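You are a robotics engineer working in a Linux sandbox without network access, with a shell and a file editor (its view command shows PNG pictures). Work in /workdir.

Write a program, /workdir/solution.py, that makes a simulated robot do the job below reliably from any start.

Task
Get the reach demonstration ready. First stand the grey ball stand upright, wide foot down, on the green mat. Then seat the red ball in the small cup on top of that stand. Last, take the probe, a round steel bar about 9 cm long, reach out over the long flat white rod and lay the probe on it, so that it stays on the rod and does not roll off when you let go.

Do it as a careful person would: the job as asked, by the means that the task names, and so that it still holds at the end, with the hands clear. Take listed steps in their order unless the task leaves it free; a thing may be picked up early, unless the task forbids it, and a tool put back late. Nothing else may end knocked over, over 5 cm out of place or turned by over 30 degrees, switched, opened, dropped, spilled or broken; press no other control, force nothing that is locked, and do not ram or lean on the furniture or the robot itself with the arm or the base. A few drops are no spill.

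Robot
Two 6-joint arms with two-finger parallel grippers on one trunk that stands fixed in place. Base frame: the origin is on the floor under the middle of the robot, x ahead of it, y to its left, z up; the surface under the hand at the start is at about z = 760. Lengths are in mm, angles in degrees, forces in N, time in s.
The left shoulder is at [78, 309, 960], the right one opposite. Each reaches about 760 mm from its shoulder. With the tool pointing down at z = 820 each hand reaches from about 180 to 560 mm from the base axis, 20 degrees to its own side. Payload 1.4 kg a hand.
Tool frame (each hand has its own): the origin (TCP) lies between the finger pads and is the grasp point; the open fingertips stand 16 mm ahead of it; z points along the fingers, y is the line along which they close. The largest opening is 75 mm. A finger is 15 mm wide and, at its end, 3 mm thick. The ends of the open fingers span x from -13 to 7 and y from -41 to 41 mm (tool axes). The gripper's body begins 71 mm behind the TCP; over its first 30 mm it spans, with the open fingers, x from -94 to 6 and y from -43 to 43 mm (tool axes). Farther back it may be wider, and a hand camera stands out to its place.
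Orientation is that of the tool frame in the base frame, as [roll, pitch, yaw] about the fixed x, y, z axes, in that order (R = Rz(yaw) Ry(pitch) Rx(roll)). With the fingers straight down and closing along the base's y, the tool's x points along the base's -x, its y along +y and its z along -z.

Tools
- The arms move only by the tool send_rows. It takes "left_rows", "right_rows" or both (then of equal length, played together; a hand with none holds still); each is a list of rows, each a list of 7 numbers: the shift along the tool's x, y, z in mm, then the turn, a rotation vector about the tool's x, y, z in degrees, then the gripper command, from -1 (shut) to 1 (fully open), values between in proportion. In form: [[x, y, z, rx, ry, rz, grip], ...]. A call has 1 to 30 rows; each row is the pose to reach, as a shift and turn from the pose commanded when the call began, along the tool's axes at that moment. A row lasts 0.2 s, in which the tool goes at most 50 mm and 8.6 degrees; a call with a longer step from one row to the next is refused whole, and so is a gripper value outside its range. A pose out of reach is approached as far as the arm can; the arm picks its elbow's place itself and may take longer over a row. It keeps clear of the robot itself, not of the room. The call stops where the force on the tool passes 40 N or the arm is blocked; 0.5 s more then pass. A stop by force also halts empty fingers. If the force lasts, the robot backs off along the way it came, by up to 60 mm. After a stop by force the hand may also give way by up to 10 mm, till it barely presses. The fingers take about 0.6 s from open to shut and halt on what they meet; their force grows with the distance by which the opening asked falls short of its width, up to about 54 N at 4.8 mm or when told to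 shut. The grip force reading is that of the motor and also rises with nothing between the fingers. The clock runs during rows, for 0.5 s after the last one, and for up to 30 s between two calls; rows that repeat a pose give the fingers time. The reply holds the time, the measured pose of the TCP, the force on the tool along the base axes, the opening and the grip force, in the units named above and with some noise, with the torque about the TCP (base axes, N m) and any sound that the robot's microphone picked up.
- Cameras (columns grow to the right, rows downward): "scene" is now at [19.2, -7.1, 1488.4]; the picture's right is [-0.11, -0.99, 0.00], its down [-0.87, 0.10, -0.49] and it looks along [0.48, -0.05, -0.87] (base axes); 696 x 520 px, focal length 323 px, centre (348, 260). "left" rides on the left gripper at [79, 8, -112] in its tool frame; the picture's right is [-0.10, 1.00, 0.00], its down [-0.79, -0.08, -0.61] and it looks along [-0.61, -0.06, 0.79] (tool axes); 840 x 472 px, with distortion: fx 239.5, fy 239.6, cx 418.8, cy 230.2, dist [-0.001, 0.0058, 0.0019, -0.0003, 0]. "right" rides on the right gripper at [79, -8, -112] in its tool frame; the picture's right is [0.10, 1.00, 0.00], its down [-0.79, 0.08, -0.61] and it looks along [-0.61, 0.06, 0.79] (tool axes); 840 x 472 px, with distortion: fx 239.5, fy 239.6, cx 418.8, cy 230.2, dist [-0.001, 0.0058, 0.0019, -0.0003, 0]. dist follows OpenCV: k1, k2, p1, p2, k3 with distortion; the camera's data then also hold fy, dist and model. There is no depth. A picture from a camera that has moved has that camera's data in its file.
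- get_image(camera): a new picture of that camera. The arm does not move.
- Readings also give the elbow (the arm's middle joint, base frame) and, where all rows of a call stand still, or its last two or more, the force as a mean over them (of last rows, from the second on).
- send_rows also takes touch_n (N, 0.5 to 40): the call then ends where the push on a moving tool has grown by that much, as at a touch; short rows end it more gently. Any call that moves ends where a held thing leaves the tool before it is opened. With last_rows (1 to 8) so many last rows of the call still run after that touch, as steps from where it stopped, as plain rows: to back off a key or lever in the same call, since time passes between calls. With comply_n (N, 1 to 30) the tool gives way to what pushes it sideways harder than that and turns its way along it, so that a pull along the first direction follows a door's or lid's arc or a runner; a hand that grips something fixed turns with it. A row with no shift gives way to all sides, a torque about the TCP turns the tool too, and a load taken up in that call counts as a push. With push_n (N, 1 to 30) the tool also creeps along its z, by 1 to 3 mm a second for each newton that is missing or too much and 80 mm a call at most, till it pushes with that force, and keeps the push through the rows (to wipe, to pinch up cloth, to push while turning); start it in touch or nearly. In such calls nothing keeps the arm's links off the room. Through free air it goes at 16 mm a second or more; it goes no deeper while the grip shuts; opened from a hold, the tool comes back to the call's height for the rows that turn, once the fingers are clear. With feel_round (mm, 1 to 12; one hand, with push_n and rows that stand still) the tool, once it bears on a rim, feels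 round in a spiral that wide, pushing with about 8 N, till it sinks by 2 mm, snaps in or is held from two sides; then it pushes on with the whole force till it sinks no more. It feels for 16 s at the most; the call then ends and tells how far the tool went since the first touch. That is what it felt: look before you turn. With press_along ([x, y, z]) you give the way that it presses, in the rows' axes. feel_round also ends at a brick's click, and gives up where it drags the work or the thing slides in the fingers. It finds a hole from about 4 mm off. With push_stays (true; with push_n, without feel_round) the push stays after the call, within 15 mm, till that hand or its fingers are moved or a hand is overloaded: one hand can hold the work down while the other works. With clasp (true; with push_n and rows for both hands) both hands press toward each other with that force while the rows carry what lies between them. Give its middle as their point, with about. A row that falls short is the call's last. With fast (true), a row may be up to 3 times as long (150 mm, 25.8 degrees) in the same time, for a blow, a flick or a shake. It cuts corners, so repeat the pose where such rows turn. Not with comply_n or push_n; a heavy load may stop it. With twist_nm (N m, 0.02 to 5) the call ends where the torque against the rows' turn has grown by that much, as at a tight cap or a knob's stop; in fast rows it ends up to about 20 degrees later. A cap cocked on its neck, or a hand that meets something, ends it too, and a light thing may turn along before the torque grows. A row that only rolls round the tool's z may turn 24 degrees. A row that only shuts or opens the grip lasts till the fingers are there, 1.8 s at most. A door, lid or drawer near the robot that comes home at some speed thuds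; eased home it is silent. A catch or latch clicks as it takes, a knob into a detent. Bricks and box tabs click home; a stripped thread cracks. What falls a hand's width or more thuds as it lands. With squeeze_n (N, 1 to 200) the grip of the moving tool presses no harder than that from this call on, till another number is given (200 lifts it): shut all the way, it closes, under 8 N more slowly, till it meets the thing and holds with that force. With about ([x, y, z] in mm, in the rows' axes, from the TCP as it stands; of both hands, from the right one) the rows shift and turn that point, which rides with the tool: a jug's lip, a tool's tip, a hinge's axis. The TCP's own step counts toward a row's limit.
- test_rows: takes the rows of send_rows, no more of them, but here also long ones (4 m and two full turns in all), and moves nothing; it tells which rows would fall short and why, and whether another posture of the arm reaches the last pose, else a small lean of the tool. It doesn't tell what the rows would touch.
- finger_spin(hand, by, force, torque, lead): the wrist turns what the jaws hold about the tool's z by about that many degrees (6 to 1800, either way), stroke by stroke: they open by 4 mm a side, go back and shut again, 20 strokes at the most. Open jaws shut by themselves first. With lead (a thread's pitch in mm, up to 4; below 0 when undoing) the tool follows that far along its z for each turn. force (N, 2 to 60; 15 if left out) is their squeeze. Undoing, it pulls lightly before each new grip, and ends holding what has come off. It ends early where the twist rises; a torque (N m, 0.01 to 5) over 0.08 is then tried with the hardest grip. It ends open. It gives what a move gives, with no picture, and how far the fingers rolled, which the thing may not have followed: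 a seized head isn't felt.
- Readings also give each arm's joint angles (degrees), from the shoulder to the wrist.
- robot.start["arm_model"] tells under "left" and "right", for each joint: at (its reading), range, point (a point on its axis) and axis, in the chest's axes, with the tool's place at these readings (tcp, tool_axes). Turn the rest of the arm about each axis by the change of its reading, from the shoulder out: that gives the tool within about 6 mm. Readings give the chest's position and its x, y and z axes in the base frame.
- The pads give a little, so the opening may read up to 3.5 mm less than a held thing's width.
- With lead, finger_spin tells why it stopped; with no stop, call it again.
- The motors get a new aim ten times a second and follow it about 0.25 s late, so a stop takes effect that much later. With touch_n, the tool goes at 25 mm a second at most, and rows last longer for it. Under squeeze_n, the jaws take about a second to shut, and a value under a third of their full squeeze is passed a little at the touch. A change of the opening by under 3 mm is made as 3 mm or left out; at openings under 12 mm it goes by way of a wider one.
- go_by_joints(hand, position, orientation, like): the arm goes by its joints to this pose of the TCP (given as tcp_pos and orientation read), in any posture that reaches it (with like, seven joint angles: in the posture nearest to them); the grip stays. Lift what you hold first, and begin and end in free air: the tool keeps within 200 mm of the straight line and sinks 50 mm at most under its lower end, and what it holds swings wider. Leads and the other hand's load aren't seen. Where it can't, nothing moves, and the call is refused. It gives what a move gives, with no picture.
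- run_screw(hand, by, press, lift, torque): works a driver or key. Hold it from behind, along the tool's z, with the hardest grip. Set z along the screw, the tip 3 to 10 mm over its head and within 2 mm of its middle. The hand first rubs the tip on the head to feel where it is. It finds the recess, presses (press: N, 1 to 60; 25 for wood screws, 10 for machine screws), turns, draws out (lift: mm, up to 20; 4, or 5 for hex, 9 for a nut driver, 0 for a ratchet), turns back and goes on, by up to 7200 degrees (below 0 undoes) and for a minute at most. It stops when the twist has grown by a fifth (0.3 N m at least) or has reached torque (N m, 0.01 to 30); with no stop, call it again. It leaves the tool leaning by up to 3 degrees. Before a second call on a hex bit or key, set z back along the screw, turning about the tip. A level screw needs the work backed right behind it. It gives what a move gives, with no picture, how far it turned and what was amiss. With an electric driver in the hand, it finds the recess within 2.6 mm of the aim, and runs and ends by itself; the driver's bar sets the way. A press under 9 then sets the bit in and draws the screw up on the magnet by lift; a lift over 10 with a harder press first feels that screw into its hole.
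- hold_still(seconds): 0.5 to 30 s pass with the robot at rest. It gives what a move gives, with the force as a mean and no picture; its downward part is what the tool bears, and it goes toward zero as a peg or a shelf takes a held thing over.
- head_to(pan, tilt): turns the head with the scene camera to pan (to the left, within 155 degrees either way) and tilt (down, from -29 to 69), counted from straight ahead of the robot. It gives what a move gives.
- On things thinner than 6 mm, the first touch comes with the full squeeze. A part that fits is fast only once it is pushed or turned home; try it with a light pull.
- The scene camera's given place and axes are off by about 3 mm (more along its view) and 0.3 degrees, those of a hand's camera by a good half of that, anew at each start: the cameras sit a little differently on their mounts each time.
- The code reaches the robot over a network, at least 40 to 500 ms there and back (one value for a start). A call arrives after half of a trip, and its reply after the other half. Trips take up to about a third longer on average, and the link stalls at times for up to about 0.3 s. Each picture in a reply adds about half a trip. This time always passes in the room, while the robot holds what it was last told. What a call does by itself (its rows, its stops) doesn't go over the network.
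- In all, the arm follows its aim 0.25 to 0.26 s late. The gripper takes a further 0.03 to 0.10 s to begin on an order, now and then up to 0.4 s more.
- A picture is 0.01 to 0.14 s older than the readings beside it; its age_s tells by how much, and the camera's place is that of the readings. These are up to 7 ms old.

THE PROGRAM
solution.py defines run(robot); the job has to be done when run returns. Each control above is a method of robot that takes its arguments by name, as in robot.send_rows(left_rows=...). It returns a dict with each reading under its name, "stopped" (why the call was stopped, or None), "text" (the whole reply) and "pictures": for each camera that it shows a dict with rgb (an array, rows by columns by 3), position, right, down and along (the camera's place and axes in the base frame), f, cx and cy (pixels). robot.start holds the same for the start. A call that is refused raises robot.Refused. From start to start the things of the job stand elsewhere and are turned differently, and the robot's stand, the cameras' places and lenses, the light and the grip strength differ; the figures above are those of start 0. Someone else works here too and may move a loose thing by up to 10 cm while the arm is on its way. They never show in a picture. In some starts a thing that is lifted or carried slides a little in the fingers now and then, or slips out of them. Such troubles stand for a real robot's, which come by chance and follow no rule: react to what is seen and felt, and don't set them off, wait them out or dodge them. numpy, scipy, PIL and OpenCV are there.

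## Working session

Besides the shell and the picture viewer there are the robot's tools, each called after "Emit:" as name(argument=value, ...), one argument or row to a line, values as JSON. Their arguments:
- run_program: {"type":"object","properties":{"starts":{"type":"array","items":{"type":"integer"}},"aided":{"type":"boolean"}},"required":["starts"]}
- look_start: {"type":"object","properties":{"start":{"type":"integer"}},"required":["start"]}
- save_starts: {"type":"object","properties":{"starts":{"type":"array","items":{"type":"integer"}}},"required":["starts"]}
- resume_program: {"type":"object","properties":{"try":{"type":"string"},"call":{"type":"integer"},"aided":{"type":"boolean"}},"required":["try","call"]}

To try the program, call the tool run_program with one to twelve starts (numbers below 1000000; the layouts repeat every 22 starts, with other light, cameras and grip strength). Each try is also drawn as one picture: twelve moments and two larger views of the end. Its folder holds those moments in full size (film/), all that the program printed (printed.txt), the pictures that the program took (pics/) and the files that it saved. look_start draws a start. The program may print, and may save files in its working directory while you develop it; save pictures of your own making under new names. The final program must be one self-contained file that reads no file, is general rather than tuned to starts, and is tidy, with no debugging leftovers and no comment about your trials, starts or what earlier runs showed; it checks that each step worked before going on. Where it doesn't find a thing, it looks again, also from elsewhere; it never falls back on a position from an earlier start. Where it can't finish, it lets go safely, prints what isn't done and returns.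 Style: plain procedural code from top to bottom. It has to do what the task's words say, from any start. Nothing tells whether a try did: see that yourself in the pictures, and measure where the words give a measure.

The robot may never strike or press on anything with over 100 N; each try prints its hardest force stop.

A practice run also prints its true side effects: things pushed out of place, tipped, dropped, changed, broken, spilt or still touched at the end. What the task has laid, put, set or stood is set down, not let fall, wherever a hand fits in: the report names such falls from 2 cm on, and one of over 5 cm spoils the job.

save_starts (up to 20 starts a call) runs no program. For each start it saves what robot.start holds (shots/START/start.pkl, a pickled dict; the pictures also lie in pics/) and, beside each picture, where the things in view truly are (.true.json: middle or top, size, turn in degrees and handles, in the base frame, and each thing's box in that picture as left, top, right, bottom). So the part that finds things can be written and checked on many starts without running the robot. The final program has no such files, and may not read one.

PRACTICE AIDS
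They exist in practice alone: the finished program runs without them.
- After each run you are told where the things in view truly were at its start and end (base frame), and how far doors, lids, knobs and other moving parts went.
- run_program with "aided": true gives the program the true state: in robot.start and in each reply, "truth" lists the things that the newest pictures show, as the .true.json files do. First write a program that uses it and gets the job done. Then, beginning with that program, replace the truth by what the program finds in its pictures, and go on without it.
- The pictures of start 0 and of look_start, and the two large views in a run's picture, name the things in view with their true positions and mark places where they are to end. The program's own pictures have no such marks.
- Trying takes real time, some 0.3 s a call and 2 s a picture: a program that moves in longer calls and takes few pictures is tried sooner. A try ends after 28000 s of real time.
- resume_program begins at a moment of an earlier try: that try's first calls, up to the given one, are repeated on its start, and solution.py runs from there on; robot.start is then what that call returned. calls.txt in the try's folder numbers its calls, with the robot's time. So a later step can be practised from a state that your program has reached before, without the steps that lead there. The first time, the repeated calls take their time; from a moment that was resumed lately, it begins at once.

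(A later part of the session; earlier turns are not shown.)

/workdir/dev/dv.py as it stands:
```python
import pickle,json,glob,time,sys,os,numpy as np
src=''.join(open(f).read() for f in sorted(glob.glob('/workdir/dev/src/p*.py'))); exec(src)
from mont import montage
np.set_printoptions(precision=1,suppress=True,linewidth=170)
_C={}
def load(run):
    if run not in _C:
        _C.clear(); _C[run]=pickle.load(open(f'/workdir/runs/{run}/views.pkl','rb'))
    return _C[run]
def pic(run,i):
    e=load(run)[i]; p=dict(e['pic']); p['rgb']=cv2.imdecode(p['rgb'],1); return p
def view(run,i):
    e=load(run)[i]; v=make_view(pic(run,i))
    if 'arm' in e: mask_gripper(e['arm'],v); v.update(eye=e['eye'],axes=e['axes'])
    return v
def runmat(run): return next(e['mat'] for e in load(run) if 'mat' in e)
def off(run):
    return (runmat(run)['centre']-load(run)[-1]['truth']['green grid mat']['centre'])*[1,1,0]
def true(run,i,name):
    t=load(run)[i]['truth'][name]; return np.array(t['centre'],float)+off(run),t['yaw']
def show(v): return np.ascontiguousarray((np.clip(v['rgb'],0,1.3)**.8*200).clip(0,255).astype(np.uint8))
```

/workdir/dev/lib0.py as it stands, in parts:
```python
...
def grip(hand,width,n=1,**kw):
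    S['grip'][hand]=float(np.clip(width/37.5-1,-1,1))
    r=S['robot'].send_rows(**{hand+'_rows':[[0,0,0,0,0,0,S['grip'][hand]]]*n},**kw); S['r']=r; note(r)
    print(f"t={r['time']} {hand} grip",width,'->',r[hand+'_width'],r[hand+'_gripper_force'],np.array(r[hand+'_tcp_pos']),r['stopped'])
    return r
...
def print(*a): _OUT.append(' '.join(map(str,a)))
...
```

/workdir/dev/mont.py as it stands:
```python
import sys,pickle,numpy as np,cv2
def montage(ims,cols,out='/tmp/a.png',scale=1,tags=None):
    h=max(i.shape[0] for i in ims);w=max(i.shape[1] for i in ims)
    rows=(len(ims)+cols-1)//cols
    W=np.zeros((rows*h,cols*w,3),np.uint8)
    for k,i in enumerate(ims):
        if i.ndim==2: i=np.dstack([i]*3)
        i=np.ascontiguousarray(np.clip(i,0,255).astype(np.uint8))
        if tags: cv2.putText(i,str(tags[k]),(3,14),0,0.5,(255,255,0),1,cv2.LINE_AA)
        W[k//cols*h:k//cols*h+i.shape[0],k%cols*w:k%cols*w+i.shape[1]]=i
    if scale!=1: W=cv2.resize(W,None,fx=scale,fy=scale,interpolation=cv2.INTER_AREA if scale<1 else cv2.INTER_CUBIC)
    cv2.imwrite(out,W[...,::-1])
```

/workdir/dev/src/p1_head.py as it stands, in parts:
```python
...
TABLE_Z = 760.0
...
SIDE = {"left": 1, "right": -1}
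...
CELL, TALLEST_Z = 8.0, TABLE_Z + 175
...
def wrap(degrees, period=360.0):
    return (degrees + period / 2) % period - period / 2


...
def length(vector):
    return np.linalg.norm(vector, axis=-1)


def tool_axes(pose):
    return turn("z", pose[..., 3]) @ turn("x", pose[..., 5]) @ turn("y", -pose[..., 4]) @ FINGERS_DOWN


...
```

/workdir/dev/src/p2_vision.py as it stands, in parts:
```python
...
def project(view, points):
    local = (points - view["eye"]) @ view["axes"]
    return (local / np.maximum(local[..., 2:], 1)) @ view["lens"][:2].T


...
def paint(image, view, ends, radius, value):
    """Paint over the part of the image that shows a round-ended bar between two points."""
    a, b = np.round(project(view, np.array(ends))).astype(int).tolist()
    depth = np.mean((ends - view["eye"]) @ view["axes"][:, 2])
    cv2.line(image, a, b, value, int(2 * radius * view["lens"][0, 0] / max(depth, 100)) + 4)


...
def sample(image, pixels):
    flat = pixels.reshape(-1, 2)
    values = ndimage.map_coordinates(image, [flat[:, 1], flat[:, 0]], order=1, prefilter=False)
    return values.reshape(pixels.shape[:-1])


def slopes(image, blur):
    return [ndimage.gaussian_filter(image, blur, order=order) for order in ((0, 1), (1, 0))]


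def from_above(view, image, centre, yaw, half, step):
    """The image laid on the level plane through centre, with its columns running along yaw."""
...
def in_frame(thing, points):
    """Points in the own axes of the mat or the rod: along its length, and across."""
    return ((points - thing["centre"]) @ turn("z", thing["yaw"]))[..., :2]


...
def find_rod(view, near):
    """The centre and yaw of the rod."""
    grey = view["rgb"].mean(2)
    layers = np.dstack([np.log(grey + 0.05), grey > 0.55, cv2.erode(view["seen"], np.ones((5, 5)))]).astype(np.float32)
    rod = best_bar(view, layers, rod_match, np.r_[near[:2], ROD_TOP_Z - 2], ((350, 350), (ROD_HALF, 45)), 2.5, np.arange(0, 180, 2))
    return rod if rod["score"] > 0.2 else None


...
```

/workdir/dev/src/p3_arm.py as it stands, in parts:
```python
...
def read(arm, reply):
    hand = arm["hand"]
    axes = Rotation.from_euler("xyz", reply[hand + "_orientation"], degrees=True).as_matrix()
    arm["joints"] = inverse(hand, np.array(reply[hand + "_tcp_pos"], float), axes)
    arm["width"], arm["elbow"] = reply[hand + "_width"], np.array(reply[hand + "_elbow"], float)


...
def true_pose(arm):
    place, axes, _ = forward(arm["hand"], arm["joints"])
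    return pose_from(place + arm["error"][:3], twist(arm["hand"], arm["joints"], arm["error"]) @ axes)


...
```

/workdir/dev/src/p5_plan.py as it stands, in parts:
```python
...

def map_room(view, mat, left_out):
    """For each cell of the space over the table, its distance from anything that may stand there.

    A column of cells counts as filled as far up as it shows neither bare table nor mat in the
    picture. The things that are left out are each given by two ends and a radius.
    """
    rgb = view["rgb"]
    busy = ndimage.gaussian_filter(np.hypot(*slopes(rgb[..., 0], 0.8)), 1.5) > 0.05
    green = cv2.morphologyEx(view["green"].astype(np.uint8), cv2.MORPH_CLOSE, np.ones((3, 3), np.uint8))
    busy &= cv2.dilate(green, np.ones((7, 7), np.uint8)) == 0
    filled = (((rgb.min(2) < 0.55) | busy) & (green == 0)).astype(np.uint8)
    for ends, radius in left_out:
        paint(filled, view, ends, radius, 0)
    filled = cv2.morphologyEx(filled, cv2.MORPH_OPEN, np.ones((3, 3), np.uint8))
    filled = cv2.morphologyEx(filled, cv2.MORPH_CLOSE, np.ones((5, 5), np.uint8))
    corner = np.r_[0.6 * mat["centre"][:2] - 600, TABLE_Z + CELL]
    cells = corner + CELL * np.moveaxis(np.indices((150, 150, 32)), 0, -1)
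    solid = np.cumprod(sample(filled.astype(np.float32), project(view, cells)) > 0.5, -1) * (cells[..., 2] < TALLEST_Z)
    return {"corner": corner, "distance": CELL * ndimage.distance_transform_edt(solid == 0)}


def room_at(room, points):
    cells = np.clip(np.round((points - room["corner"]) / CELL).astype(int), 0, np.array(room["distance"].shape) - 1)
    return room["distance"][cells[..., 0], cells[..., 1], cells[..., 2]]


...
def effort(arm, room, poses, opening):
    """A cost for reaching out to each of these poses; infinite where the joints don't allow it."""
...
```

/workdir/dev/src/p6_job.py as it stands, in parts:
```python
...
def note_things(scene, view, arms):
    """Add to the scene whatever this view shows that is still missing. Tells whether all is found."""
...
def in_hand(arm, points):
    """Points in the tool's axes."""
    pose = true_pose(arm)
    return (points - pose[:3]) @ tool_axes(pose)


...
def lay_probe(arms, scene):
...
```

```bash
cd /workdir/runs; echo == 10; awk '/CHOOSE/{n++} n>=1' 014_start10/out.txt | grep -v "look#\|settle\| mat \|rod#" | cut -c1-150 | head -70; echo == 15; awk '/CHOOSE/{n++} n>=3' 014_start15/out.txt | grep -v " mat \|rod#\|seated\|stand#" | cut -c1-170 | tail -75
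```

```text
== 10
  95.5 CHOOSE left [385.5 201.3 806.8  45.   30.    0. ] [545.5 147.4 809.   30.   30.    0. ]
 105.9   open 75 -> 74.9 [352.3 169.4 882.8  45.   29.8   0.6]
 105.9  stand#21 [387.1 203.  760.6] lean [-4.  -0.4] 0.68 vs [-0.9  0.3 -1.4]
 109.6   move True [367.7 186.3 845.6  45.   30.    0. ] miss [ 0.4  0.8 -1.1] w 74.9
 109.6  stand#22 None
 121.7  stand#23 [363.5 276.9 760. ] lean [0. 0.] 0.73 vs [ 2.6 -0.5  0. ]
 121.7  seated False
 121.7  ball#23 [546.4  10.8 775.5] vs [2.5 0.4 0.5]
 121.7  laid None
 121.7  probe#23 [ 485.8 -203.2  768. ] 156.0 0.63 vs [0.9 1.4 0. ] 0.0
 121.7 CHOOSE left [362.8 277.3 806.  -30.   30.    0. ] [547.5 147.1 809.   30.   30.    0. ]
 130.2   open 75 -> 74.9 [324.5 300.7 886.7 -29.8  30.4   0.6]
 130.2  stand#24 [360.5 279.5 760. ] lean [0. 0.] 0.76 vs [-0.4  2.1  0. ]
 133.8   move True [340.3 291.2 845.  -30.   30.    0. ] miss [-1.7  1.  -1.9] w 74.9
 133.8  stand#25 [359.9 279.5 760. ] lean [0. 0.] 0.67 vs [-1.   2.1  0. ]
 137.4   move True [359.2 279.9 806.  -30.   30.    0. ] miss [-2.3 -0.2 -1.9] w 74.9
 140.3  stand#26 [359.5 279.9 760. ] lean [0. 0.] 0.65 vs [-1.4  2.5  0. ]
 142.6   open 0 -> 24.1 [357.4 279.3 805.2 -30.   29.8  -0.2]
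 158.9   move True [546.1 146.9 820.2  30.   29.8  -0.2] miss [-0.9 -0.3 -0.7] w 24.1
 165.2   move True [546.1 146.9 804.2  30.   29.8  -0.2] miss [0.2 1.3 3.6] w 24.1
 166.8   open 75 -> 74.9 [545.3 147.8 804.5  30.1  29.6  -0.1]
 177.7  stand#28 [547.7 147.1 763. ] lean [0. 0.] 0.78 vs [ 0.8 -0.3  0. ]
 177.7  seated False
 177.7  ball#28 [546.4  10.9 775.5] vs [2.5 0.4 0.5]
 177.7  laid None
 177.7  probe#28 [ 485.8 -203.2  768. ] 156.0 0.63 vs [0.9 1.4 0. ] 0.0
 177.7 CHOOSE left [543.   12.9 784.  -30.   25.    0. ] [540.7 145.2 841.   15.   45.    0. ]
 185.8   move True [510.1  31.9 865.5 -30.   25.    0. ] miss [-1.8  1.  -1.3] w 74.9
 187.2   open 55 -> 55.1 [508.6  32.8 864.3 -29.9  24.7   0.1]
 187.2  ball#29 [544.9  10.1 775.5] vs [ 1.  -0.3  0.5]
 190.8   move True [525.   21.6 824.7 -30.   25.    0. ] miss [-2.9  0.  -1.2] w 55.1
 193.8  ball#30 [544.7  10.2 775.5] vs [ 0.8 -0.3  0.5]
 197.3   move True [541.3  12.2 784.  -30.   25.    0. ] miss [-0.6  0.8  1.1] w 55.1
 204.7  ball#31 [545.2   9.8 775.5] vs [ 1.3 -0.7  0.5]
 207.0   open 0 -> 23.1 [542.6  10.4 784.1 -30.1  25.4   0.2]
 209.9   move True [542.6  10.4 829.1 -30.1  25.4   0.2] miss [-1.3  0.6 -3.9] w 23.1
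 215.4   move True [540.7 145.2 869.   15.   45.    0. ] miss [-1.1  0.3 -1.3] w 23.1
 215.4  stand#32 [549.1 148.3 763. ] lean [0. 0.] 0.73 vs [2.2 0.9 0. ]
 215.4  held None
 223.7   move True [542.6  10.4 802.1 -30.1  25.4   0.2] miss [-2.7 -0.3 -0.8] w 23.1
 225.4   move True [542.6  10.4 791.1 -30.1  25.4   0.2] miss [-2.4  1.8 -1.6] w 23.1
 236.3   move True [542.6  10.4 784.1 -30.1  25.4   0.2] miss [-0.1 -1.4  0. ] w 23.1
 238.0   open 45 -> 45.2 [542.6   9.2 784.3 -30.4  25.5   0.2]
 240.5   move True [509.1  28.6 865.5 -30.4  25.5   0.2] miss [-0.6 -2.  -1.5] w 45.2
 245.3   open 75.0 -> 74.9 [ 266.2  176.6 1001.2  -31.     0.4   -0.3]
 250.0  stand#33 [546.5 146.7 763. ] lean [0. 0.] 0.8 vs [-0.4 -0.7  0. ]
 250.0  seated False
 250.0  ball#33 [546.7  10.9 775.5] vs [2.8 0.5 0.5]
 250.0  laid None
 250.0  probe#33 [ 486.  -203.1  768. ] 156.0 0.64 vs [1.1 1.5 0. ] 0.0
 250.0 CHOOSE left [543.3  12.9 784.  -30.   25.    0. ] [539.2 146.7 841.    0.   45.    0. ]
 258.2   move True [510.4  31.9 865.5 -30.   25.    0. ] miss [ 1.  -1.6 -0.8] w 74.9
 259.5   open 55 -> 55.1 [511.2  29.6 864.4 -29.9  25.    0.2]
 259.5  ball#34 [545.   10.3 775.5] vs [ 1.  -0.2  0.5]
 263.1   move True [525.1  21.7 824.7 -30.   25.    0. ] miss [-2.5  0.2 -1.1] w 55.1
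 263.1  ball#35 [544.9  10.2 775.5] vs [ 1.  -0.2  0.5]
 266.8   move True [541.5  12.2 784.  -30.   25.    0. ] miss [-0.1  0.5  0. ] w 55.1
 266.8  ball#36 [545.4   9.9 775.5] vs [ 1.5 -0.6  0.5]
 268.9   open 0 -> 23.1 [543.2   9.2 783.8 -30.1  25.2  -0. ]
 271.8   move True [543.2   9.2 828.8 -30.1  25.2  -0. ] miss [-1.   1.1 -4.4] w 23.1
 277.3   move True [539.2 146.7 869.    0.   45.    0. ] miss [-1.3 -0.2 -2.2] w 23.1
 277.3  stand#37 [549.5 147.9 763. ] lean [0. 0.] 0.75 vs [2.6 0.5 0. ]
 277.3  held [ 2.5 -0.5  6.5] vs [-0.4  0.1  1.2]
 280.4   move True [546.7 148.4 850.1  -0.4  44.4   0.1] miss [-1.6  1.3 -3.3] w 23.1
 284.9  stand#38 [549.5 148.3 763. ] lean [0. 0.] 0.66 vs [2.6 0.9 0. ]
 284.9  held [-0.7 -1.  12.1] vs [ 5.8  0.8 -1.4]
 287.2  stand#39 [549.1 147.9 763. ] lean [0. 0.] 0.68 vs [2.2 0.5 0. ]
 287.2  held [-0.2 -0.7 11.9] vs [ 5.3 -0.  -0.9]
 292.5  stand#40 [549.5 147.9 763. ] lean [0. 0.] 0.71 vs [2.6 0.5 0. ]
 292.5  held [-0.9 -1.  12.2] vs [ 5.3  0.6 -1.3]
== 15
 193.5   settle True miss [ 2.5 -0.  -0.3] lead [-0.1 -0.8 -1.2  0.9  0.2 -0.1]
 193.5 look#36 right True err [-5.2  0.7  4.2 -0.1 -2.9 -0.7 -0.8] sd [0.8 0.9 0.9] at [ 548.4 -148.   824.2   96.    10.2   -8.5]
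 193.5  probe#36 [ 554.1 -135.2  768. ] 98.0 0.61 vs [4.7 0.2 0. ] 0.0
 196.6   move True [ 552.6 -137.7  781.    98.    10.    -8. ] miss [0.3 0.2 0.9] w 42.0
 196.6   settle True miss [0.3 0.2 0.9] lead [ 1.2  1.  -0.3 -2.   0.6  1.2]
 198.0   open 0 -> 14.8 [ 552.9 -136.7  780.9   98.1   10.1   -8.1]
 202.1   move True [ 552.9 -136.7  865.9   98.1   10.1   -8.1] miss [-2.8 -0.2 -7.8] w 14.8
 211.9   move True [246.2  97.5 812.9  86.8  10.1   0. ] miss [-1.7 -1.2 -2.8] w 14.8
 211.9 look#37 right True err [-11.    7.   -2.1  -0.3  -2.6  -1.1  -0.7] sd [0.6 0.4 0.8] at [238.7 102.6 803.9  86.6   9.3  -0.2]
 211.9  rims#37 [243.8  61.8 768. ] 85.9 0.98 vs [44.9 -0.4] -0.1
 213.9   move True [246.3  97.5 799.9  85.9  10.1   0. ] miss [-1.3 -2.5 -4. ] w 14.8
 218.9   settle True miss [ 0.9 -0.  -0.6] lead [-0.7  0.5 -1.7  0.4 -0.5 -0.9]
 218.9 look#38 right True err [-12.1   7.6  -1.9  -0.3  -2.6  -1.2  -0.5] sd [0.5 0.4 0.6] at [246.1  98.1 799.5  86.   10.   -0.2]
 218.9  rims#38 [243.8  61.8 768. ] 85.9 0.98 vs [44.9 -0.4] -0.1
 220.4   move True [246.3  97.5 799.9  85.9  10.1   0. ] miss [-0.7  0.1 -1. ] w 14.8
 220.4   settle True miss [-0.7  0.1 -1. ] lead [-1.6 -0.9  1.  -0.7  1.4 -0.1]
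 221.7   move True [246.3  97.5 791.9  85.9  10.1   0. ] miss [-0.9 -2.8 -4.5] w 14.8
 224.2   settle True miss [ 1.3  0.1 -1.2] lead [-0.3 -1.5 -1.3  0.8 -0.6 -0. ]
 226.0   move True [246.3  97.5 781.9  85.9  10.1   0. ] miss [-1.3 -0.9  1. ] w 14.8
 226.0   settle True miss [-1.3 -0.9  1. ] lead [ 0.5  1.4  0.2 -1.8  1.   0.4]
 227.4   open 23 -> 22.8 [244.2  96.4 780.6  86.3   9.8   0.1]
 230.4   move True [243.4  81.1 869.3  86.3   9.8   0.1] miss [-0.5 -0.7 -2.2] w 22.8
 234.3   open 75.0 -> 74.5 [162.3 -83.8 999.9  64.9   0.2  -0.2]
 237.5  laid None
 237.5  probe#39 [251.3 100.6 768. ] 86.0 0.35 vs [ 3.9  2.  -2. ] 0.0
 237.5 CHOOSE right [251.2  99.8 777.5  86.    5.    0. ] [200.6 -10.4 781.5  88.4   5.    0. ]
 244.4   move True [250.7  92.  867.2  86.    5.    0. ] miss [-0.8 -1.  -1.1] w 74.5
 245.4   open 42 -> 41.5 [249.9  91.1 866.1  86.2   5.    0.3]
 245.4 look#40 right True err [-13.    8.7  -2.3  -0.3  -2.6  -1.2  -0.7] sd [0.3 0.4 0.7] at [249.   92.2 865.7  86.1   5.    0.2]
 245.4  probe#40 [241.1  98.4 768. ] 86.0 0.31 vs [-6.2 -0.3 -2. ] 0.0
 248.6   move True [240.8  93.6 822.4  86.    5.    0. ] miss [0.8 0.  0.1] w 41.5
 248.6   settle True miss [0.8 0.  0.1] lead [ 1.6  0.7  2.1 -2.5 -1.6 -2.6]
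 248.6 look#41 right True err [-10.4   7.7  -2.6  -0.4  -2.7  -1.2  -0.8] sd [0.4 0.4 0.6] at [244.2  92.6 822.1  86.    5.    0.2]
 248.6  probe#41 [231.   93.5 768. ] 100.0 0.25 vs [-16.3  -5.1  -2. ] 14.0
 255.6   open 75.0 -> 74.5 [162.8 -84.5 999.5  64.8  -0.2  -0.2]
 258.8  laid None
 258.8  probe#42 [251.3 100.6 768. ] 86.0 0.35 vs [ 3.9  2.  -2. ] 0.0
 258.8 CHOOSE right [251.2  99.8 777.5  86.    5.    0. ] [200.6 -10.4 781.5  88.4   5.    0. ]
 265.5   move True [250.7  92.  867.2  86.    5.    0. ] miss [ 0.3 -1.2  0.1] w 74.5
 266.5   open 42 -> 41.5 [251.6  92.5 866.8  86.    5.    0.1]
 266.5 look#43 right True err [-12.9   9.   -2.5  -0.3  -2.6  -1.2  -0.7] sd [0.3 0.4 0.7] at [249.1  93.8 866.9  86.2   5.    0.1]
 266.5  probe#43 [241.1  97.8 768. ] 86.0 0.32 vs [-6.3 -0.9 -2. ] 0.0
 269.6   move True [240.8  93.  822.4  86.    5.    0. ] miss [ 0.2 -0.5 -0.3] w 41.5
 269.6   settle True miss [ 0.2 -0.5 -0.3] lead [ 1.3  0.7  1.9 -2.8 -1.  -0.8]
 269.6 look#44 right True err [-10.7   7.5  -2.9  -0.4  -2.6  -1.2  -0.8] sd [0.4 0.4 0.6] at [243.2  91.  821.7  85.7   4.7   0.1]
 269.6  probe#44 [231.3  94.8 768. ] 100.0 0.23 vs [-16.1  -3.8  -2. ] 14.0
 276.7   open 75.0 -> 74.5 [ 163.3  -83.  1001.2   64.7    0.2   -0.1]
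 279.9  laid None
 279.9  probe#45 [251.3 100.8 768. ] 86.0 0.34 vs [ 3.9  2.2 -2. ] 0.0
 279.9 CHOOSE right [250.5 100.8 778.6  86.    0.   -4. ] [202.1  44.1 781.   88.4   0.    0. ]
 287.0   move True [244.3 101.3 868.3  86.    0.   -4. ] miss [-2.6  0.3 -0.4] w 74.5
 288.2   open 42 -> 41.5 [242.1 101.4 868.   86.1  -0.2  -3.8]
 288.2 look#46 right True err [-14.4   9.3  -3.9  -0.2  -2.7  -1.2  -0.8] sd [0.3 0.4 0.7] at [238.4 103.2 867.   86.2  -0.2  -3.7]
 288.2  probe#46 [243.5  99.6 768. ] 88.0 0.27 vs [-3.9  1.  -2. ] 2.0
 291.3   move True [239.6  99.7 823.5  88.    0.   -4. ] miss [-0.6 -0.6 -0.4] w 41.5
 291.3   settle True miss [-0.6 -0.6 -0.4] lead [-1.3  1.5 -1.   1.4 -0.8  1.1]
 291.3 look#47 right True err [-13.7   9.1  -3.8  -0.2  -2.7  -1.2  -0.8] sd [0.4 0.4 0.6] at [239.7  99.  823.2  88.    0.1  -4.1]
 291.3  probe#47 [249.5  98.5 768. ] 86.0 0.28 vs [ 2.1 -0.1 -2. ] 0.0
 294.5   move True [248.7  98.5 778.6  86.    0.   -4. ] miss [-1.4 -1.3  7.8] w 41.5
 301.9   settle False miss [-1.1 -1.6  7.4] lead [-1.6  3.6  1.6 -8.3 -2.7  0.8]
 303.0 MOVED white rod [251.0 107.0 764.0] [263.0 106.0 764.0]
 303.0   open 0 -> 14.8 [246.8  97.2 785.1  86.   -0.3  -3.5]
 305.0   move True [246.8  97.2 813.1  86.   -0.3  -3.5] miss [-0.6 -2.6 -6. ] w 14.8
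 307.7   move True [202.1  44.1 817.2  88.4  -0.3   0. ] miss [-1.1 -1.6 -3.4] w 14.8
 307.7 look#48 right True err [-11.2   7.9  -3.7  -0.3  -2.7  -1.3  -1.1] sd [0.6 0.5 0.8] at [203.5  41.4 813.9  88.3  -0.7  -0.1]
 307.7  rims#48 None
 316.4   move True [246.8  97.2 813.1  86.   -0.3  -3.5] miss [-0.2 -0.3 -3.4] w 14.7
 318.2   move True [246.8  97.2 792.1  86.   -0.3  -3.5] miss [-0.8 -0.7 -3.3] w 14.7
 323.3   settle True miss [-0.6 -1.1 -1.3] lead [-0.9 -1.2 -1.4  1.8 -0.9 -0.7]
 325.1   move True [246.8  97.2 782.1  86.   -0.3  -3.5] miss [1.2 1.2 3.9] w 14.7
 325.1   settle True miss [1.2 1.2 3.9] lead [-0.6  1.8 -1.2 -0.2  0.  -0. ]
 326.2   open 23 -> 22.7 [248.2  98.9 785.9  85.8   0.4  -3.7]
 329.2   move True [242.3  98.7 875.7  85.8   0.4  -3.7] miss [-0.5 -0.  -1.5] w 22.7
 333.1   open 75.0 -> 74.8 [ 161.7  -84.  1000.5   64.6    0.     0.3]
 336.3  laid 0.26
```

```bash
cd /workdir/dev; cat > /tmp/t.py <<'E'
from dv import *
ims=[];tags=[]
for i in (31,32,37,38,40):
    v=view('014_start10',i); a=load('014_start10')[i]['arm']; p=true_pose(a); c=project(v,p[:3]+tool_axes(p)@[0,0,8]).astype(int)
    ims.append(cv2.resize(show(v)[c[1]-50:c[1]+50,c[0]-62:c[0]+62],None,fx=2,fy=2,interpolation=cv2.INTER_CUBIC)); tags.append(i)
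run='014_start15'
for i in (39,49):
    v=view(run,i); mat=runmat(run); rod=find_rod(v,mat['centre']*[.75,.75,1]); rc,ry=true(run,i,'white rod'); print(rod,in_frame({'centre':rc,'yaw':ry},rod['centre']),wrap(rod['yaw']-ry,180))
    f,_=from_above(v,v['rgb'],rod['centre'],rod['yaw'],(280,50),0.46); big=(np.clip(f,0,1.3)**.8*200)
    ims+= [big[:200,k*248:(k+1)*248] for k in range(5)]; tags+=[i]+['']*4
montage(ims,5,tags=tags)
E
cp /tmp/t.py t_tmp.py; python t_tmp.py; grep "rod#" ../runs/014_start15/out.txt
```

```text
{'score': np.float32(0.42837068), 'centre': array([199.8, -39.6, 766. ]), 'yaw': np.float64(88.4)} [-149.1   37.4] 2.4000000000000057
{'score': np.float32(0.465323), 'centre': array([256.4, 103.6, 766. ]), 'yaw': np.float64(86.4)} [-2.1  0.9] 0.4000000000000057
  68.5  rod#18 [247.1 113.  766. ] 85.6 0.56 vs [-6.4 -0.8] -0.4
 112.5  rod#23 [246.3 101.8 766. ] 86.4 0.57 vs [ 4.9 -0.7] 0.4
 154.7  rod#31 [246.3 100.5 766. ] 86.8 0.57 vs [ 6.1 -0.7] 0.8
 179.9  rod#34 [246.3  99.3 766. ] 86.8 0.57 vs [ 7.4 -0.7] 0.8
 237.5  rod#39 [199.8 -39.6 766. ] 88.4 0.43 vs [147.5 -43.5] 2.4
 258.8  rod#42 [199.8 -39.6 766. ] 88.4 0.43 vs [147.5 -43.5] 2.4
 279.9  rod#45 [199.6 -45.8 766. ] 88.4 0.43 vs [153.7 -43.5] 2.4
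 336.3  rod#49 [256.4 103.6 766. ] 86.4 0.47 vs [ 2.1 -0.8] 0.4
```

View /tmp/a.png

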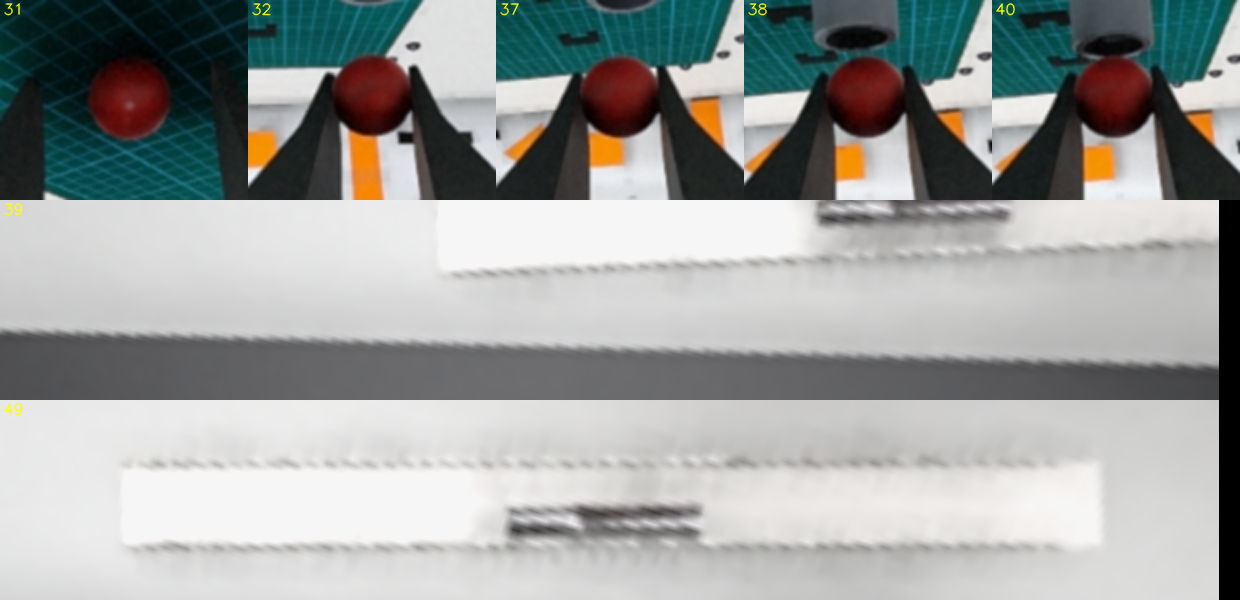

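```bash
cd /workdir/dev; cat > t_slide.py <<'E'
from dv import *
for run in sorted(os.path.basename(os.path.dirname(p)) for p in glob.glob(f'/workdir/runs/{sys.argv[1]}*/views.pkl')):
    L=load(run)
    if 'green grid mat' not in L[-1]['truth']: continue
    out=[];prev=None
    for i,e in enumerate(L):
        if 'arm' not in e: prev=None; continue
        a=e['arm']; p=true_pose(a)
        if a['grip']==-1 and a['width']>5 and 'taken_at' in a:
            name=min(('grey ball stand','red ball','steel probe'),key=lambda n:length(true(run,i,n)[0]-p[:3]) if n in e['truth'] else 1e9)
            now=in_hand(a,true(run,i,name)[0])
            if prev is None:
                t=a['taken_at']; then=(true(run,i-1,name)[0]-t[:3])@tool_axes(t)
                d=now-then; out.append(f"{name.split()[-1]}#{i} {np.round(d[[0,2]]).astype(int)}"+(f" tilt {e['truth'][name].get('tilt')}" if e['truth'][name].get('tilt') and name!='red ball' else ''))
            elif length(now-prev)>2.5: out.append(f"+#{i} {np.round((now-prev)[[0,2]]).astype(int)}")
            prev=now
    print(run[:4]+run[9:],'; '.join(out))
E
python t_slide.py 014
```

```text
014_10 stand#27 [ 3 -2] tilt 1; ball#32 [ 1 -2]; ball#37 [-1  0]; probe#44 [0 0] tilt 1
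014_11 stand#34 [ 1 -1] tilt 3; ball#40 [ 1 -1]; probe#46 [-3  3] tilt 12
014_14 stand#27 [1 0] tilt 3; ball#33 [-1  1]; probe#40 [-2 -2] tilt 9
014_15 stand#22 [-1  5] tilt 1; ball#27 [0 0]; probe#37 [-1  2] tilt 17; probe#48 [-1  1] tilt 38
014_8 stand#23 [ 1 -1] tilt 2; ball#28 [0 0]; probe#35 [-3  2] tilt 11
014_9 stand#33 [-1  0] tilt 1; ball#38 [-1  0]; probe#43 [-2  3] tilt 6
```

```bash
cd /workdir/dev; cat > t_tilt.py <<'E'
from dv import *
for run in sorted(os.path.basename(os.path.dirname(p)) for p in glob.glob(f'/workdir/runs/{sys.argv[1]}*/views.pkl')):
    L=load(run); first=True
    if 'green grid mat' not in L[-1]['truth']: continue
    for i,e in enumerate(L):
        if 'arm' not in e: first=True; continue
        a=e['arm']; p=true_pose(a)
        if a['grip']==-1 and 5<a['width']<18:
            c,y=true(run,i,'steel probe'); t=e['truth']['steel probe']
            if first:
                c0,y0=true(run,i-1,'steel probe'); tk=a.get('taken_at',p); first=False
                pad=tk[:3]+tool_axes(tk)@[0,0,((c0-tk[:3])@tool_axes(tk))[2]]
                print(f"\n{run} pad along {in_frame({'centre':c0,'yaw':y0},pad)[0]:.1f} depth {((c0-tk[:3])@tool_axes(tk))[2]:.1f} pitch {tk[4]:.0f} F {e['r'][a['hand']+'_gripper_force']:.0f}",end='')
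            print(f" | t{e['t']:.0f} tilt {t.get('tilt')} z {t['foot_top_z'][0]:.0f}",end='')
E
python t_tilt.py 014
```

```text
014_start10 pad along 1.1 depth 9.9 pitch 5 F 57 | t339 tilt 1 z 787 | t342 tilt 0 z 781
014_start11 pad along -2.8 depth 11.7 pitch 20 F 59 | t259 tilt 12 z 784 | t263 tilt 11 z 774
014_start14 pad along 2.0 depth 19.1 pitch -20 F 51 | t240 tilt 9 z 804 | t245 tilt 11 z 776
014_start15 pad along 0.4 depth 12.4 pitch 10 F 55 | t212 tilt 17 z 780 | t219 tilt 17 z 776
014_start15 pad along -1.5 depth 15.1 pitch -0 F 55 | t308 tilt 38 z 786
014_start8 pad along -0.6 depth 13.1 pitch 5 F 60 | t204 tilt 11 z 783 | t207 tilt 12 z 771
014_start9 pad along 0.3 depth 13.1 pitch 25 F 53 | t286 tilt 6 z 785 | t290 tilt 6 z 776
```

```bash
cd /workdir/runs; for s in 14 8 9; do echo == $s; awk '/CHOOSE/{n++} n>=3' 014_start$s/out.txt | head -12 | cut -c1-170; done
```

```text
== 14
 205.6 CHOOSE left [ 405.1 -189.   784.4  196.   -20.    16. ] [278.6  50.1 782.8 264.4 -20.    0. ]
 216.4   move True [ 369.1 -175.   865.7  196.   -20.    16. ] miss [-1.   1.5 -2.7] w 75.0
 217.5   open 42 -> 42.0 [ 367.8 -174.   862.8 -164.   -19.9   15.7]
 217.5 look#38 left True err [  9.   17.3 -10.7   1.7   4.    0.3   0.2] sd [0.5 0.3 0.8] at [ 372.7 -169.7  856.5 -164.3  -19.8   15.4]
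 217.5  probe#38 [ 411.4 -189.6  768. ] 14.0 0.7 vs [-4.4  0.6  0. ] -1.0
 220.3   move True [ 386.5 -178.9  825.1  194.   -20.    16. ] miss [-1.6  1.5 -1.3] w 42.0
 220.3   settle True miss [-1.6  1.5 -1.3] lead [ 1.6  1.3 -2.7 -0.3 -1.5 -3. ]
 220.3 look#39 left True err [  9.   17.5 -11.7   1.8   4.1   0.2   0.2] sd [0.3 0.2 0.7] at [ 384.9 -177.2  822.8 -165.7  -19.9   15.8]
 220.3  probe#39 [ 411.6 -190.1  768. ] 16.0 0.67 vs [-4.1  0.   0. ] 1.0
 223.7   move True [ 404.4 -187.3  784.4  196.   -20.    16. ] miss [ 0.1  1.8 -0.3] w 42.0
 226.3   settle True miss [1.2 0.1 0.3] lead [ 0.5 -0.7  0.3  2.8 -1.3  0.2]
 227.9   open 0 -> 15.0 [ 405.2 -186.   784.  -164.3  -20.2   15.6]
== 8
 171.2 CHOOSE right [555.2 -79.  780.6 108.    5.   -8. ] [297.4  99.6 781.5  84.4   5.    0. ]
 180.0   move True [545.7 -90.3 869.4 108.    5.   -8. ] miss [ 0.7 -1.  -1. ] w 75.0
 181.0   open 42 -> 42.0 [546.5 -90.9 868.7 107.7   4.9  -7.9]
 181.0 look#33 right True err [ -2.1 -11.   -6.5  -1.6   4.3   1.5  -0.8] sd [0.5 0.4 0.6] at [544.  -88.5 867.3 107.8   5.3  -7.7]
 181.0  probe#33 [555.6 -80.3 768. ] 108.0 0.68 vs [1.7 0.2 0. ] -1.0
 183.9   move True [549.6 -87.5 825.  108.    5.   -8. ] miss [-0.  -1.9  0.9] w 42.0
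 183.9   settle True miss [-0.  -1.9  0.9] lead [-0.1  1.   1.9 -3.6 -1.1  1.6]
 183.9 look#34 right True err [ -2.  -10.7  -6.5  -1.6   4.2   1.5  -0.8] sd [0.4 0.5 0.4] at [549.6 -89.2 825.9 107.7   5.   -7.8]
 183.9  probe#34 [555.1 -80.5 768. ] 108.0 0.54 vs [ 1.1 -0.   0. ] -1.0
 187.1   move True [553.7 -82.1 780.6 108.    5.   -8. ] miss [-1.5 -0.9  0.7] w 42.0
 189.5   settle True miss [-0.9 -0.8  1.3] lead [ 0.7 -0.8  2.1 -5.9  1.8  1.5]
 191.1   open 0 -> 14.9 [553.7 -82.3 781.  107.8   4.9  -8.1]
== 9
 250.4 CHOOSE right [ 593.9 -272.4  780.    32.    25.     4. ] [ 272.8 -149.2  782.5   82.4   25.     0. ]
 257.8   move True [ 564.7 -297.4  861.4   32.    25.     4. ] miss [-2.3 -0.3 -1.5] w 74.9
 259.2   open 42 -> 42.0 [ 563.6 -297.7  860.1   31.8   24.8    4.1]
 259.2 look#41 right True err [-0.5  5.2  4.8 -0.2 -2.7 -0.5  1.3] sd [0.3 0.3 0.5] at [ 567.1 -305.   860.1   31.8   25.3    4.7]
 259.2  probe#41 [ 598.7 -269.8  768. ] 26.0 0.34 vs [ 2.  -3.2  0. ] -4.0
 263.0   move True [ 578.2 -283.9  820.7   26.    25.     4. ] miss [-3.1  0.6 -2.7] w 42.0
 266.1   settle True miss [-1.3  1.  -1.6] lead [ 0.4 -1.  -1.6  0.8  1.   0.5]
 266.1 look#42 right True err [-0.5  3.4  4.3 -0.3 -2.7 -0.5  1. ] sd [0.2 0.3 0.4] at [ 576.9 -284.7  818.6   25.8   24.7    4.1]
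 266.1  probe#42 [ 598.7 -270.4  768. ] 26.0 0.28 vs [ 1.9 -3.8  0. ] -4.0
 270.0   move True [ 594.  -273.6  780.    26.    25.     4. ] miss [-0.6  0.7 -0.5] w 42.0
 270.0   settle True miss [-0.6  0.7 -0.5] lead [ 0.9  0.6  0.3 -3.6 -1.6 -1.4]
 271.5   open 0 -> 14.6 [ 593.6 -272.7  779.6   26.2   24.8    4.1]
```

```bash
cd /workdir/dev; cat >> dv.py <<'E'
def arms_at(run,i):
    L=load(run); A=[]
    for h in SIDE:
        a=dict([e['arm'] for e in L[:i] if 'arm' in e and e['arm']['hand']==h][-1]); read(a,L[i]['r']); A.append(a)
    return A
def scene_at(run,i):
    v=view(run,i); sc={"view": v, "mat": runmat(run), "stand": None, "ball": None, "probe": None, "rod": None}; A=arms_at(run,i); note_things(sc,v,A); return A,sc
def heights(room):
    h=(room['distance']==0).sum(-1)*CELL; return cv2.resize(cv2.applyColorMap((h*1.45).clip(0,255).astype(np.uint8)[::-1,::-1].copy(),cv2.COLORMAP_TURBO)[...,::-1].copy(),None,fx=4,fy=4,interpolation=cv2.INTER_NEAREST)
E
cat > t_tmp.py <<'E'
import dv
from dv import *
A,sc=scene_at('014_start14',37)
def ch(arms,room,takes,puts,grip,extra):
    for arm in arms:
        ct=effort(arm,room,takes,grip['opening']); cp=effort(arm,room,puts,grip['width']+grip['release'])
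        k=np.argsort(ct)[:3]; print(arm['hand'],'take',ct[k],takes[k]); k=np.argsort(cp)[:3]; print('put',cp[k],puts[k])
    montage([heights(room),show(sc['view'])],2); return None,None,None
dv.choose=ch
lay_probe(A,sc)
E
python t_tmp.py
```

```text
left take [ 9.5 10.7 11. ] [[ 405.1 -189.   784.4  196.   -20.    16. ]
 [ 406.1 -190.2  783.2  196.   -20.    12. ]
 [ 406.8 -188.6  784.2  196.   -15.    16. ]]
put [0.1 0.1 0.2] [[267.2 -65.4 781.  264.4   0.    0. ]
 [264.3 -95.3 781.  264.4   0.    0. ]
 [270.2 -35.6 781.  264.4   0.    0. ]]
right take [8.8 9.6 9.7] [[ 403.3 -197.6  782.5   16.    35.    12. ]
 [ 403.  -193.6  779.3   16.    40.    -4. ]
 [ 405.4 -195.7  781.4   16.    30.     8. ]]
put [0.1 0.1 0.1] [[278.9  54.  781.   84.4   0.    0. ]
 [276.   24.2 781.   84.4   0.    0. ]
 [273.1  -5.7 781.   84.4   0.    0. ]]
```

View /tmp/a.png

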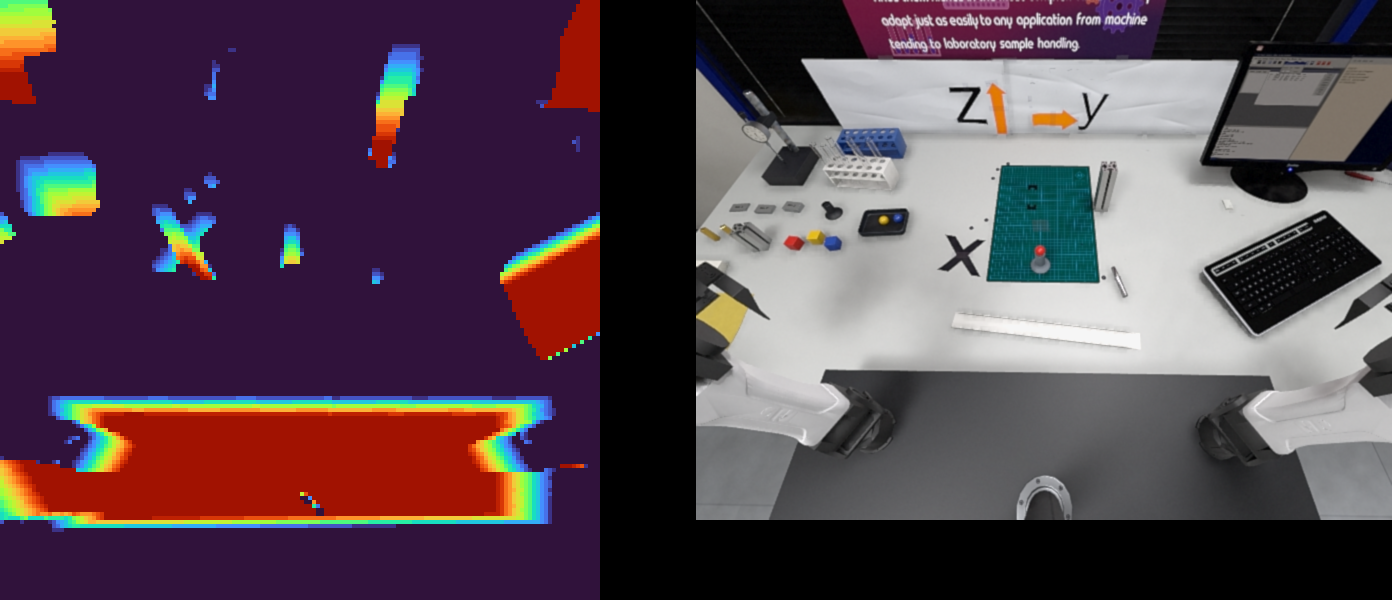

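```bash
cd /workdir/dev; cat > t_tmp.py <<'E'
from dv import *
ims=[]
for run,i in (('014_start14',39),('012_start3',39),('013_start7',36),('014_start10',22)):
    v=view(run,i); ims.append(show(v)[40:400,120:720])
montage(ims,2)
E
python t_tmp.py
```

```text
(no output)
```

View /tmp/a.png

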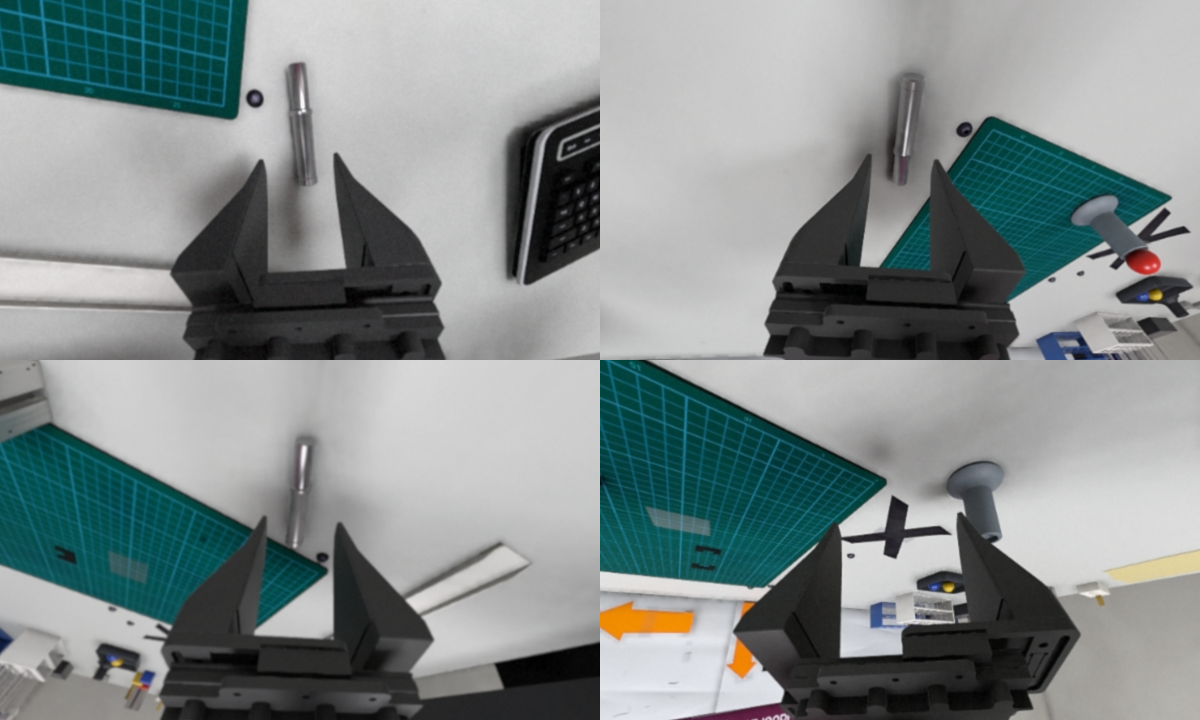

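```bash
cd /workdir/dev; python - <<'E'
def between(path,a,b,new):
    s=open(path).read(); i=s.index(a); j=s.index(b,i) if b else len(s); open(path,'w').write(s[:i]+new+s[j:])
between('src/p5_plan.py','def map_room','def room_at','''def clutter(view, left_out):
    """Where a picture shows neither bare table nor mat, or nothing at all."""
    rgb = view["rgb"]
    busy = ndimage.gaussian_filter(np.hypot(*slopes(rgb[..., 0], 0.8)), 1.5) > 0.05
    green = cv2.morphologyEx(view["green"].astype(np.uint8), cv2.MORPH_CLOSE, np.ones((3, 3), np.uint8))
    busy &= cv2.dilate(green, np.ones((7, 7), np.uint8)) == 0
    filled = (((rgb.min(2) < 0.55) | busy) & (green == 0)).astype(np.uint8)
    for ends, radius in left_out:
        paint(filled, view, ends, radius, 0)
    filled = cv2.morphologyEx(filled, cv2.MORPH_OPEN, np.ones((3, 3), np.uint8))
    filled = cv2.morphologyEx(filled, cv2.MORPH_CLOSE, np.ones((5, 5), np.uint8))
    return np.maximum(filled, 1 - view["seen"])


def map_room(views, mat, left_out):
    """For each cell of the space over the table, its distance from anything that may stand there.

    A column of cells counts as filled as far up as none of the views shows bare table or mat through it.
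    The things that are left out are each given by two ends and a radius.
    """
    corner = np.r_[0.6 * mat["centre"][:2] - 600, TABLE_Z + CELL]
    cells = corner + CELL * np.moveaxis(np.indices((150, 150, 32)), 0, -1)
    solid = cells[..., 2] < TALLEST_Z
    for view in views:
        free = 1 - clutter(view, left_out if view is views[0] else [])
        solid[solid] = sample(free, project(view, cells[solid])) < 0.5
    return {"corner": corner, "distance": CELL * ndimage.distance_transform_edt(np.cumprod(solid, -1) == 0)}


''')
E
cat > t_tmp.py <<'E'
from dv import *
ims=[]
for run in ('014_start14','014_start9','012_start19','013_start7'):
    L=load(run); k=[i for i,e in enumerate(L) if e['cam']=='scene' and i>2][0]
    vs=[view(run,k)]+[view(run,i) for i in range(k) if 'arm' in L[i]]
    ims+=[heights(map_room(vs[:1],runmat(run),[])),heights(map_room(vs,runmat(run),[]))]
montage(ims,4,scale=.55)
E
python t_tmp.py
```

```text
(no output)
```

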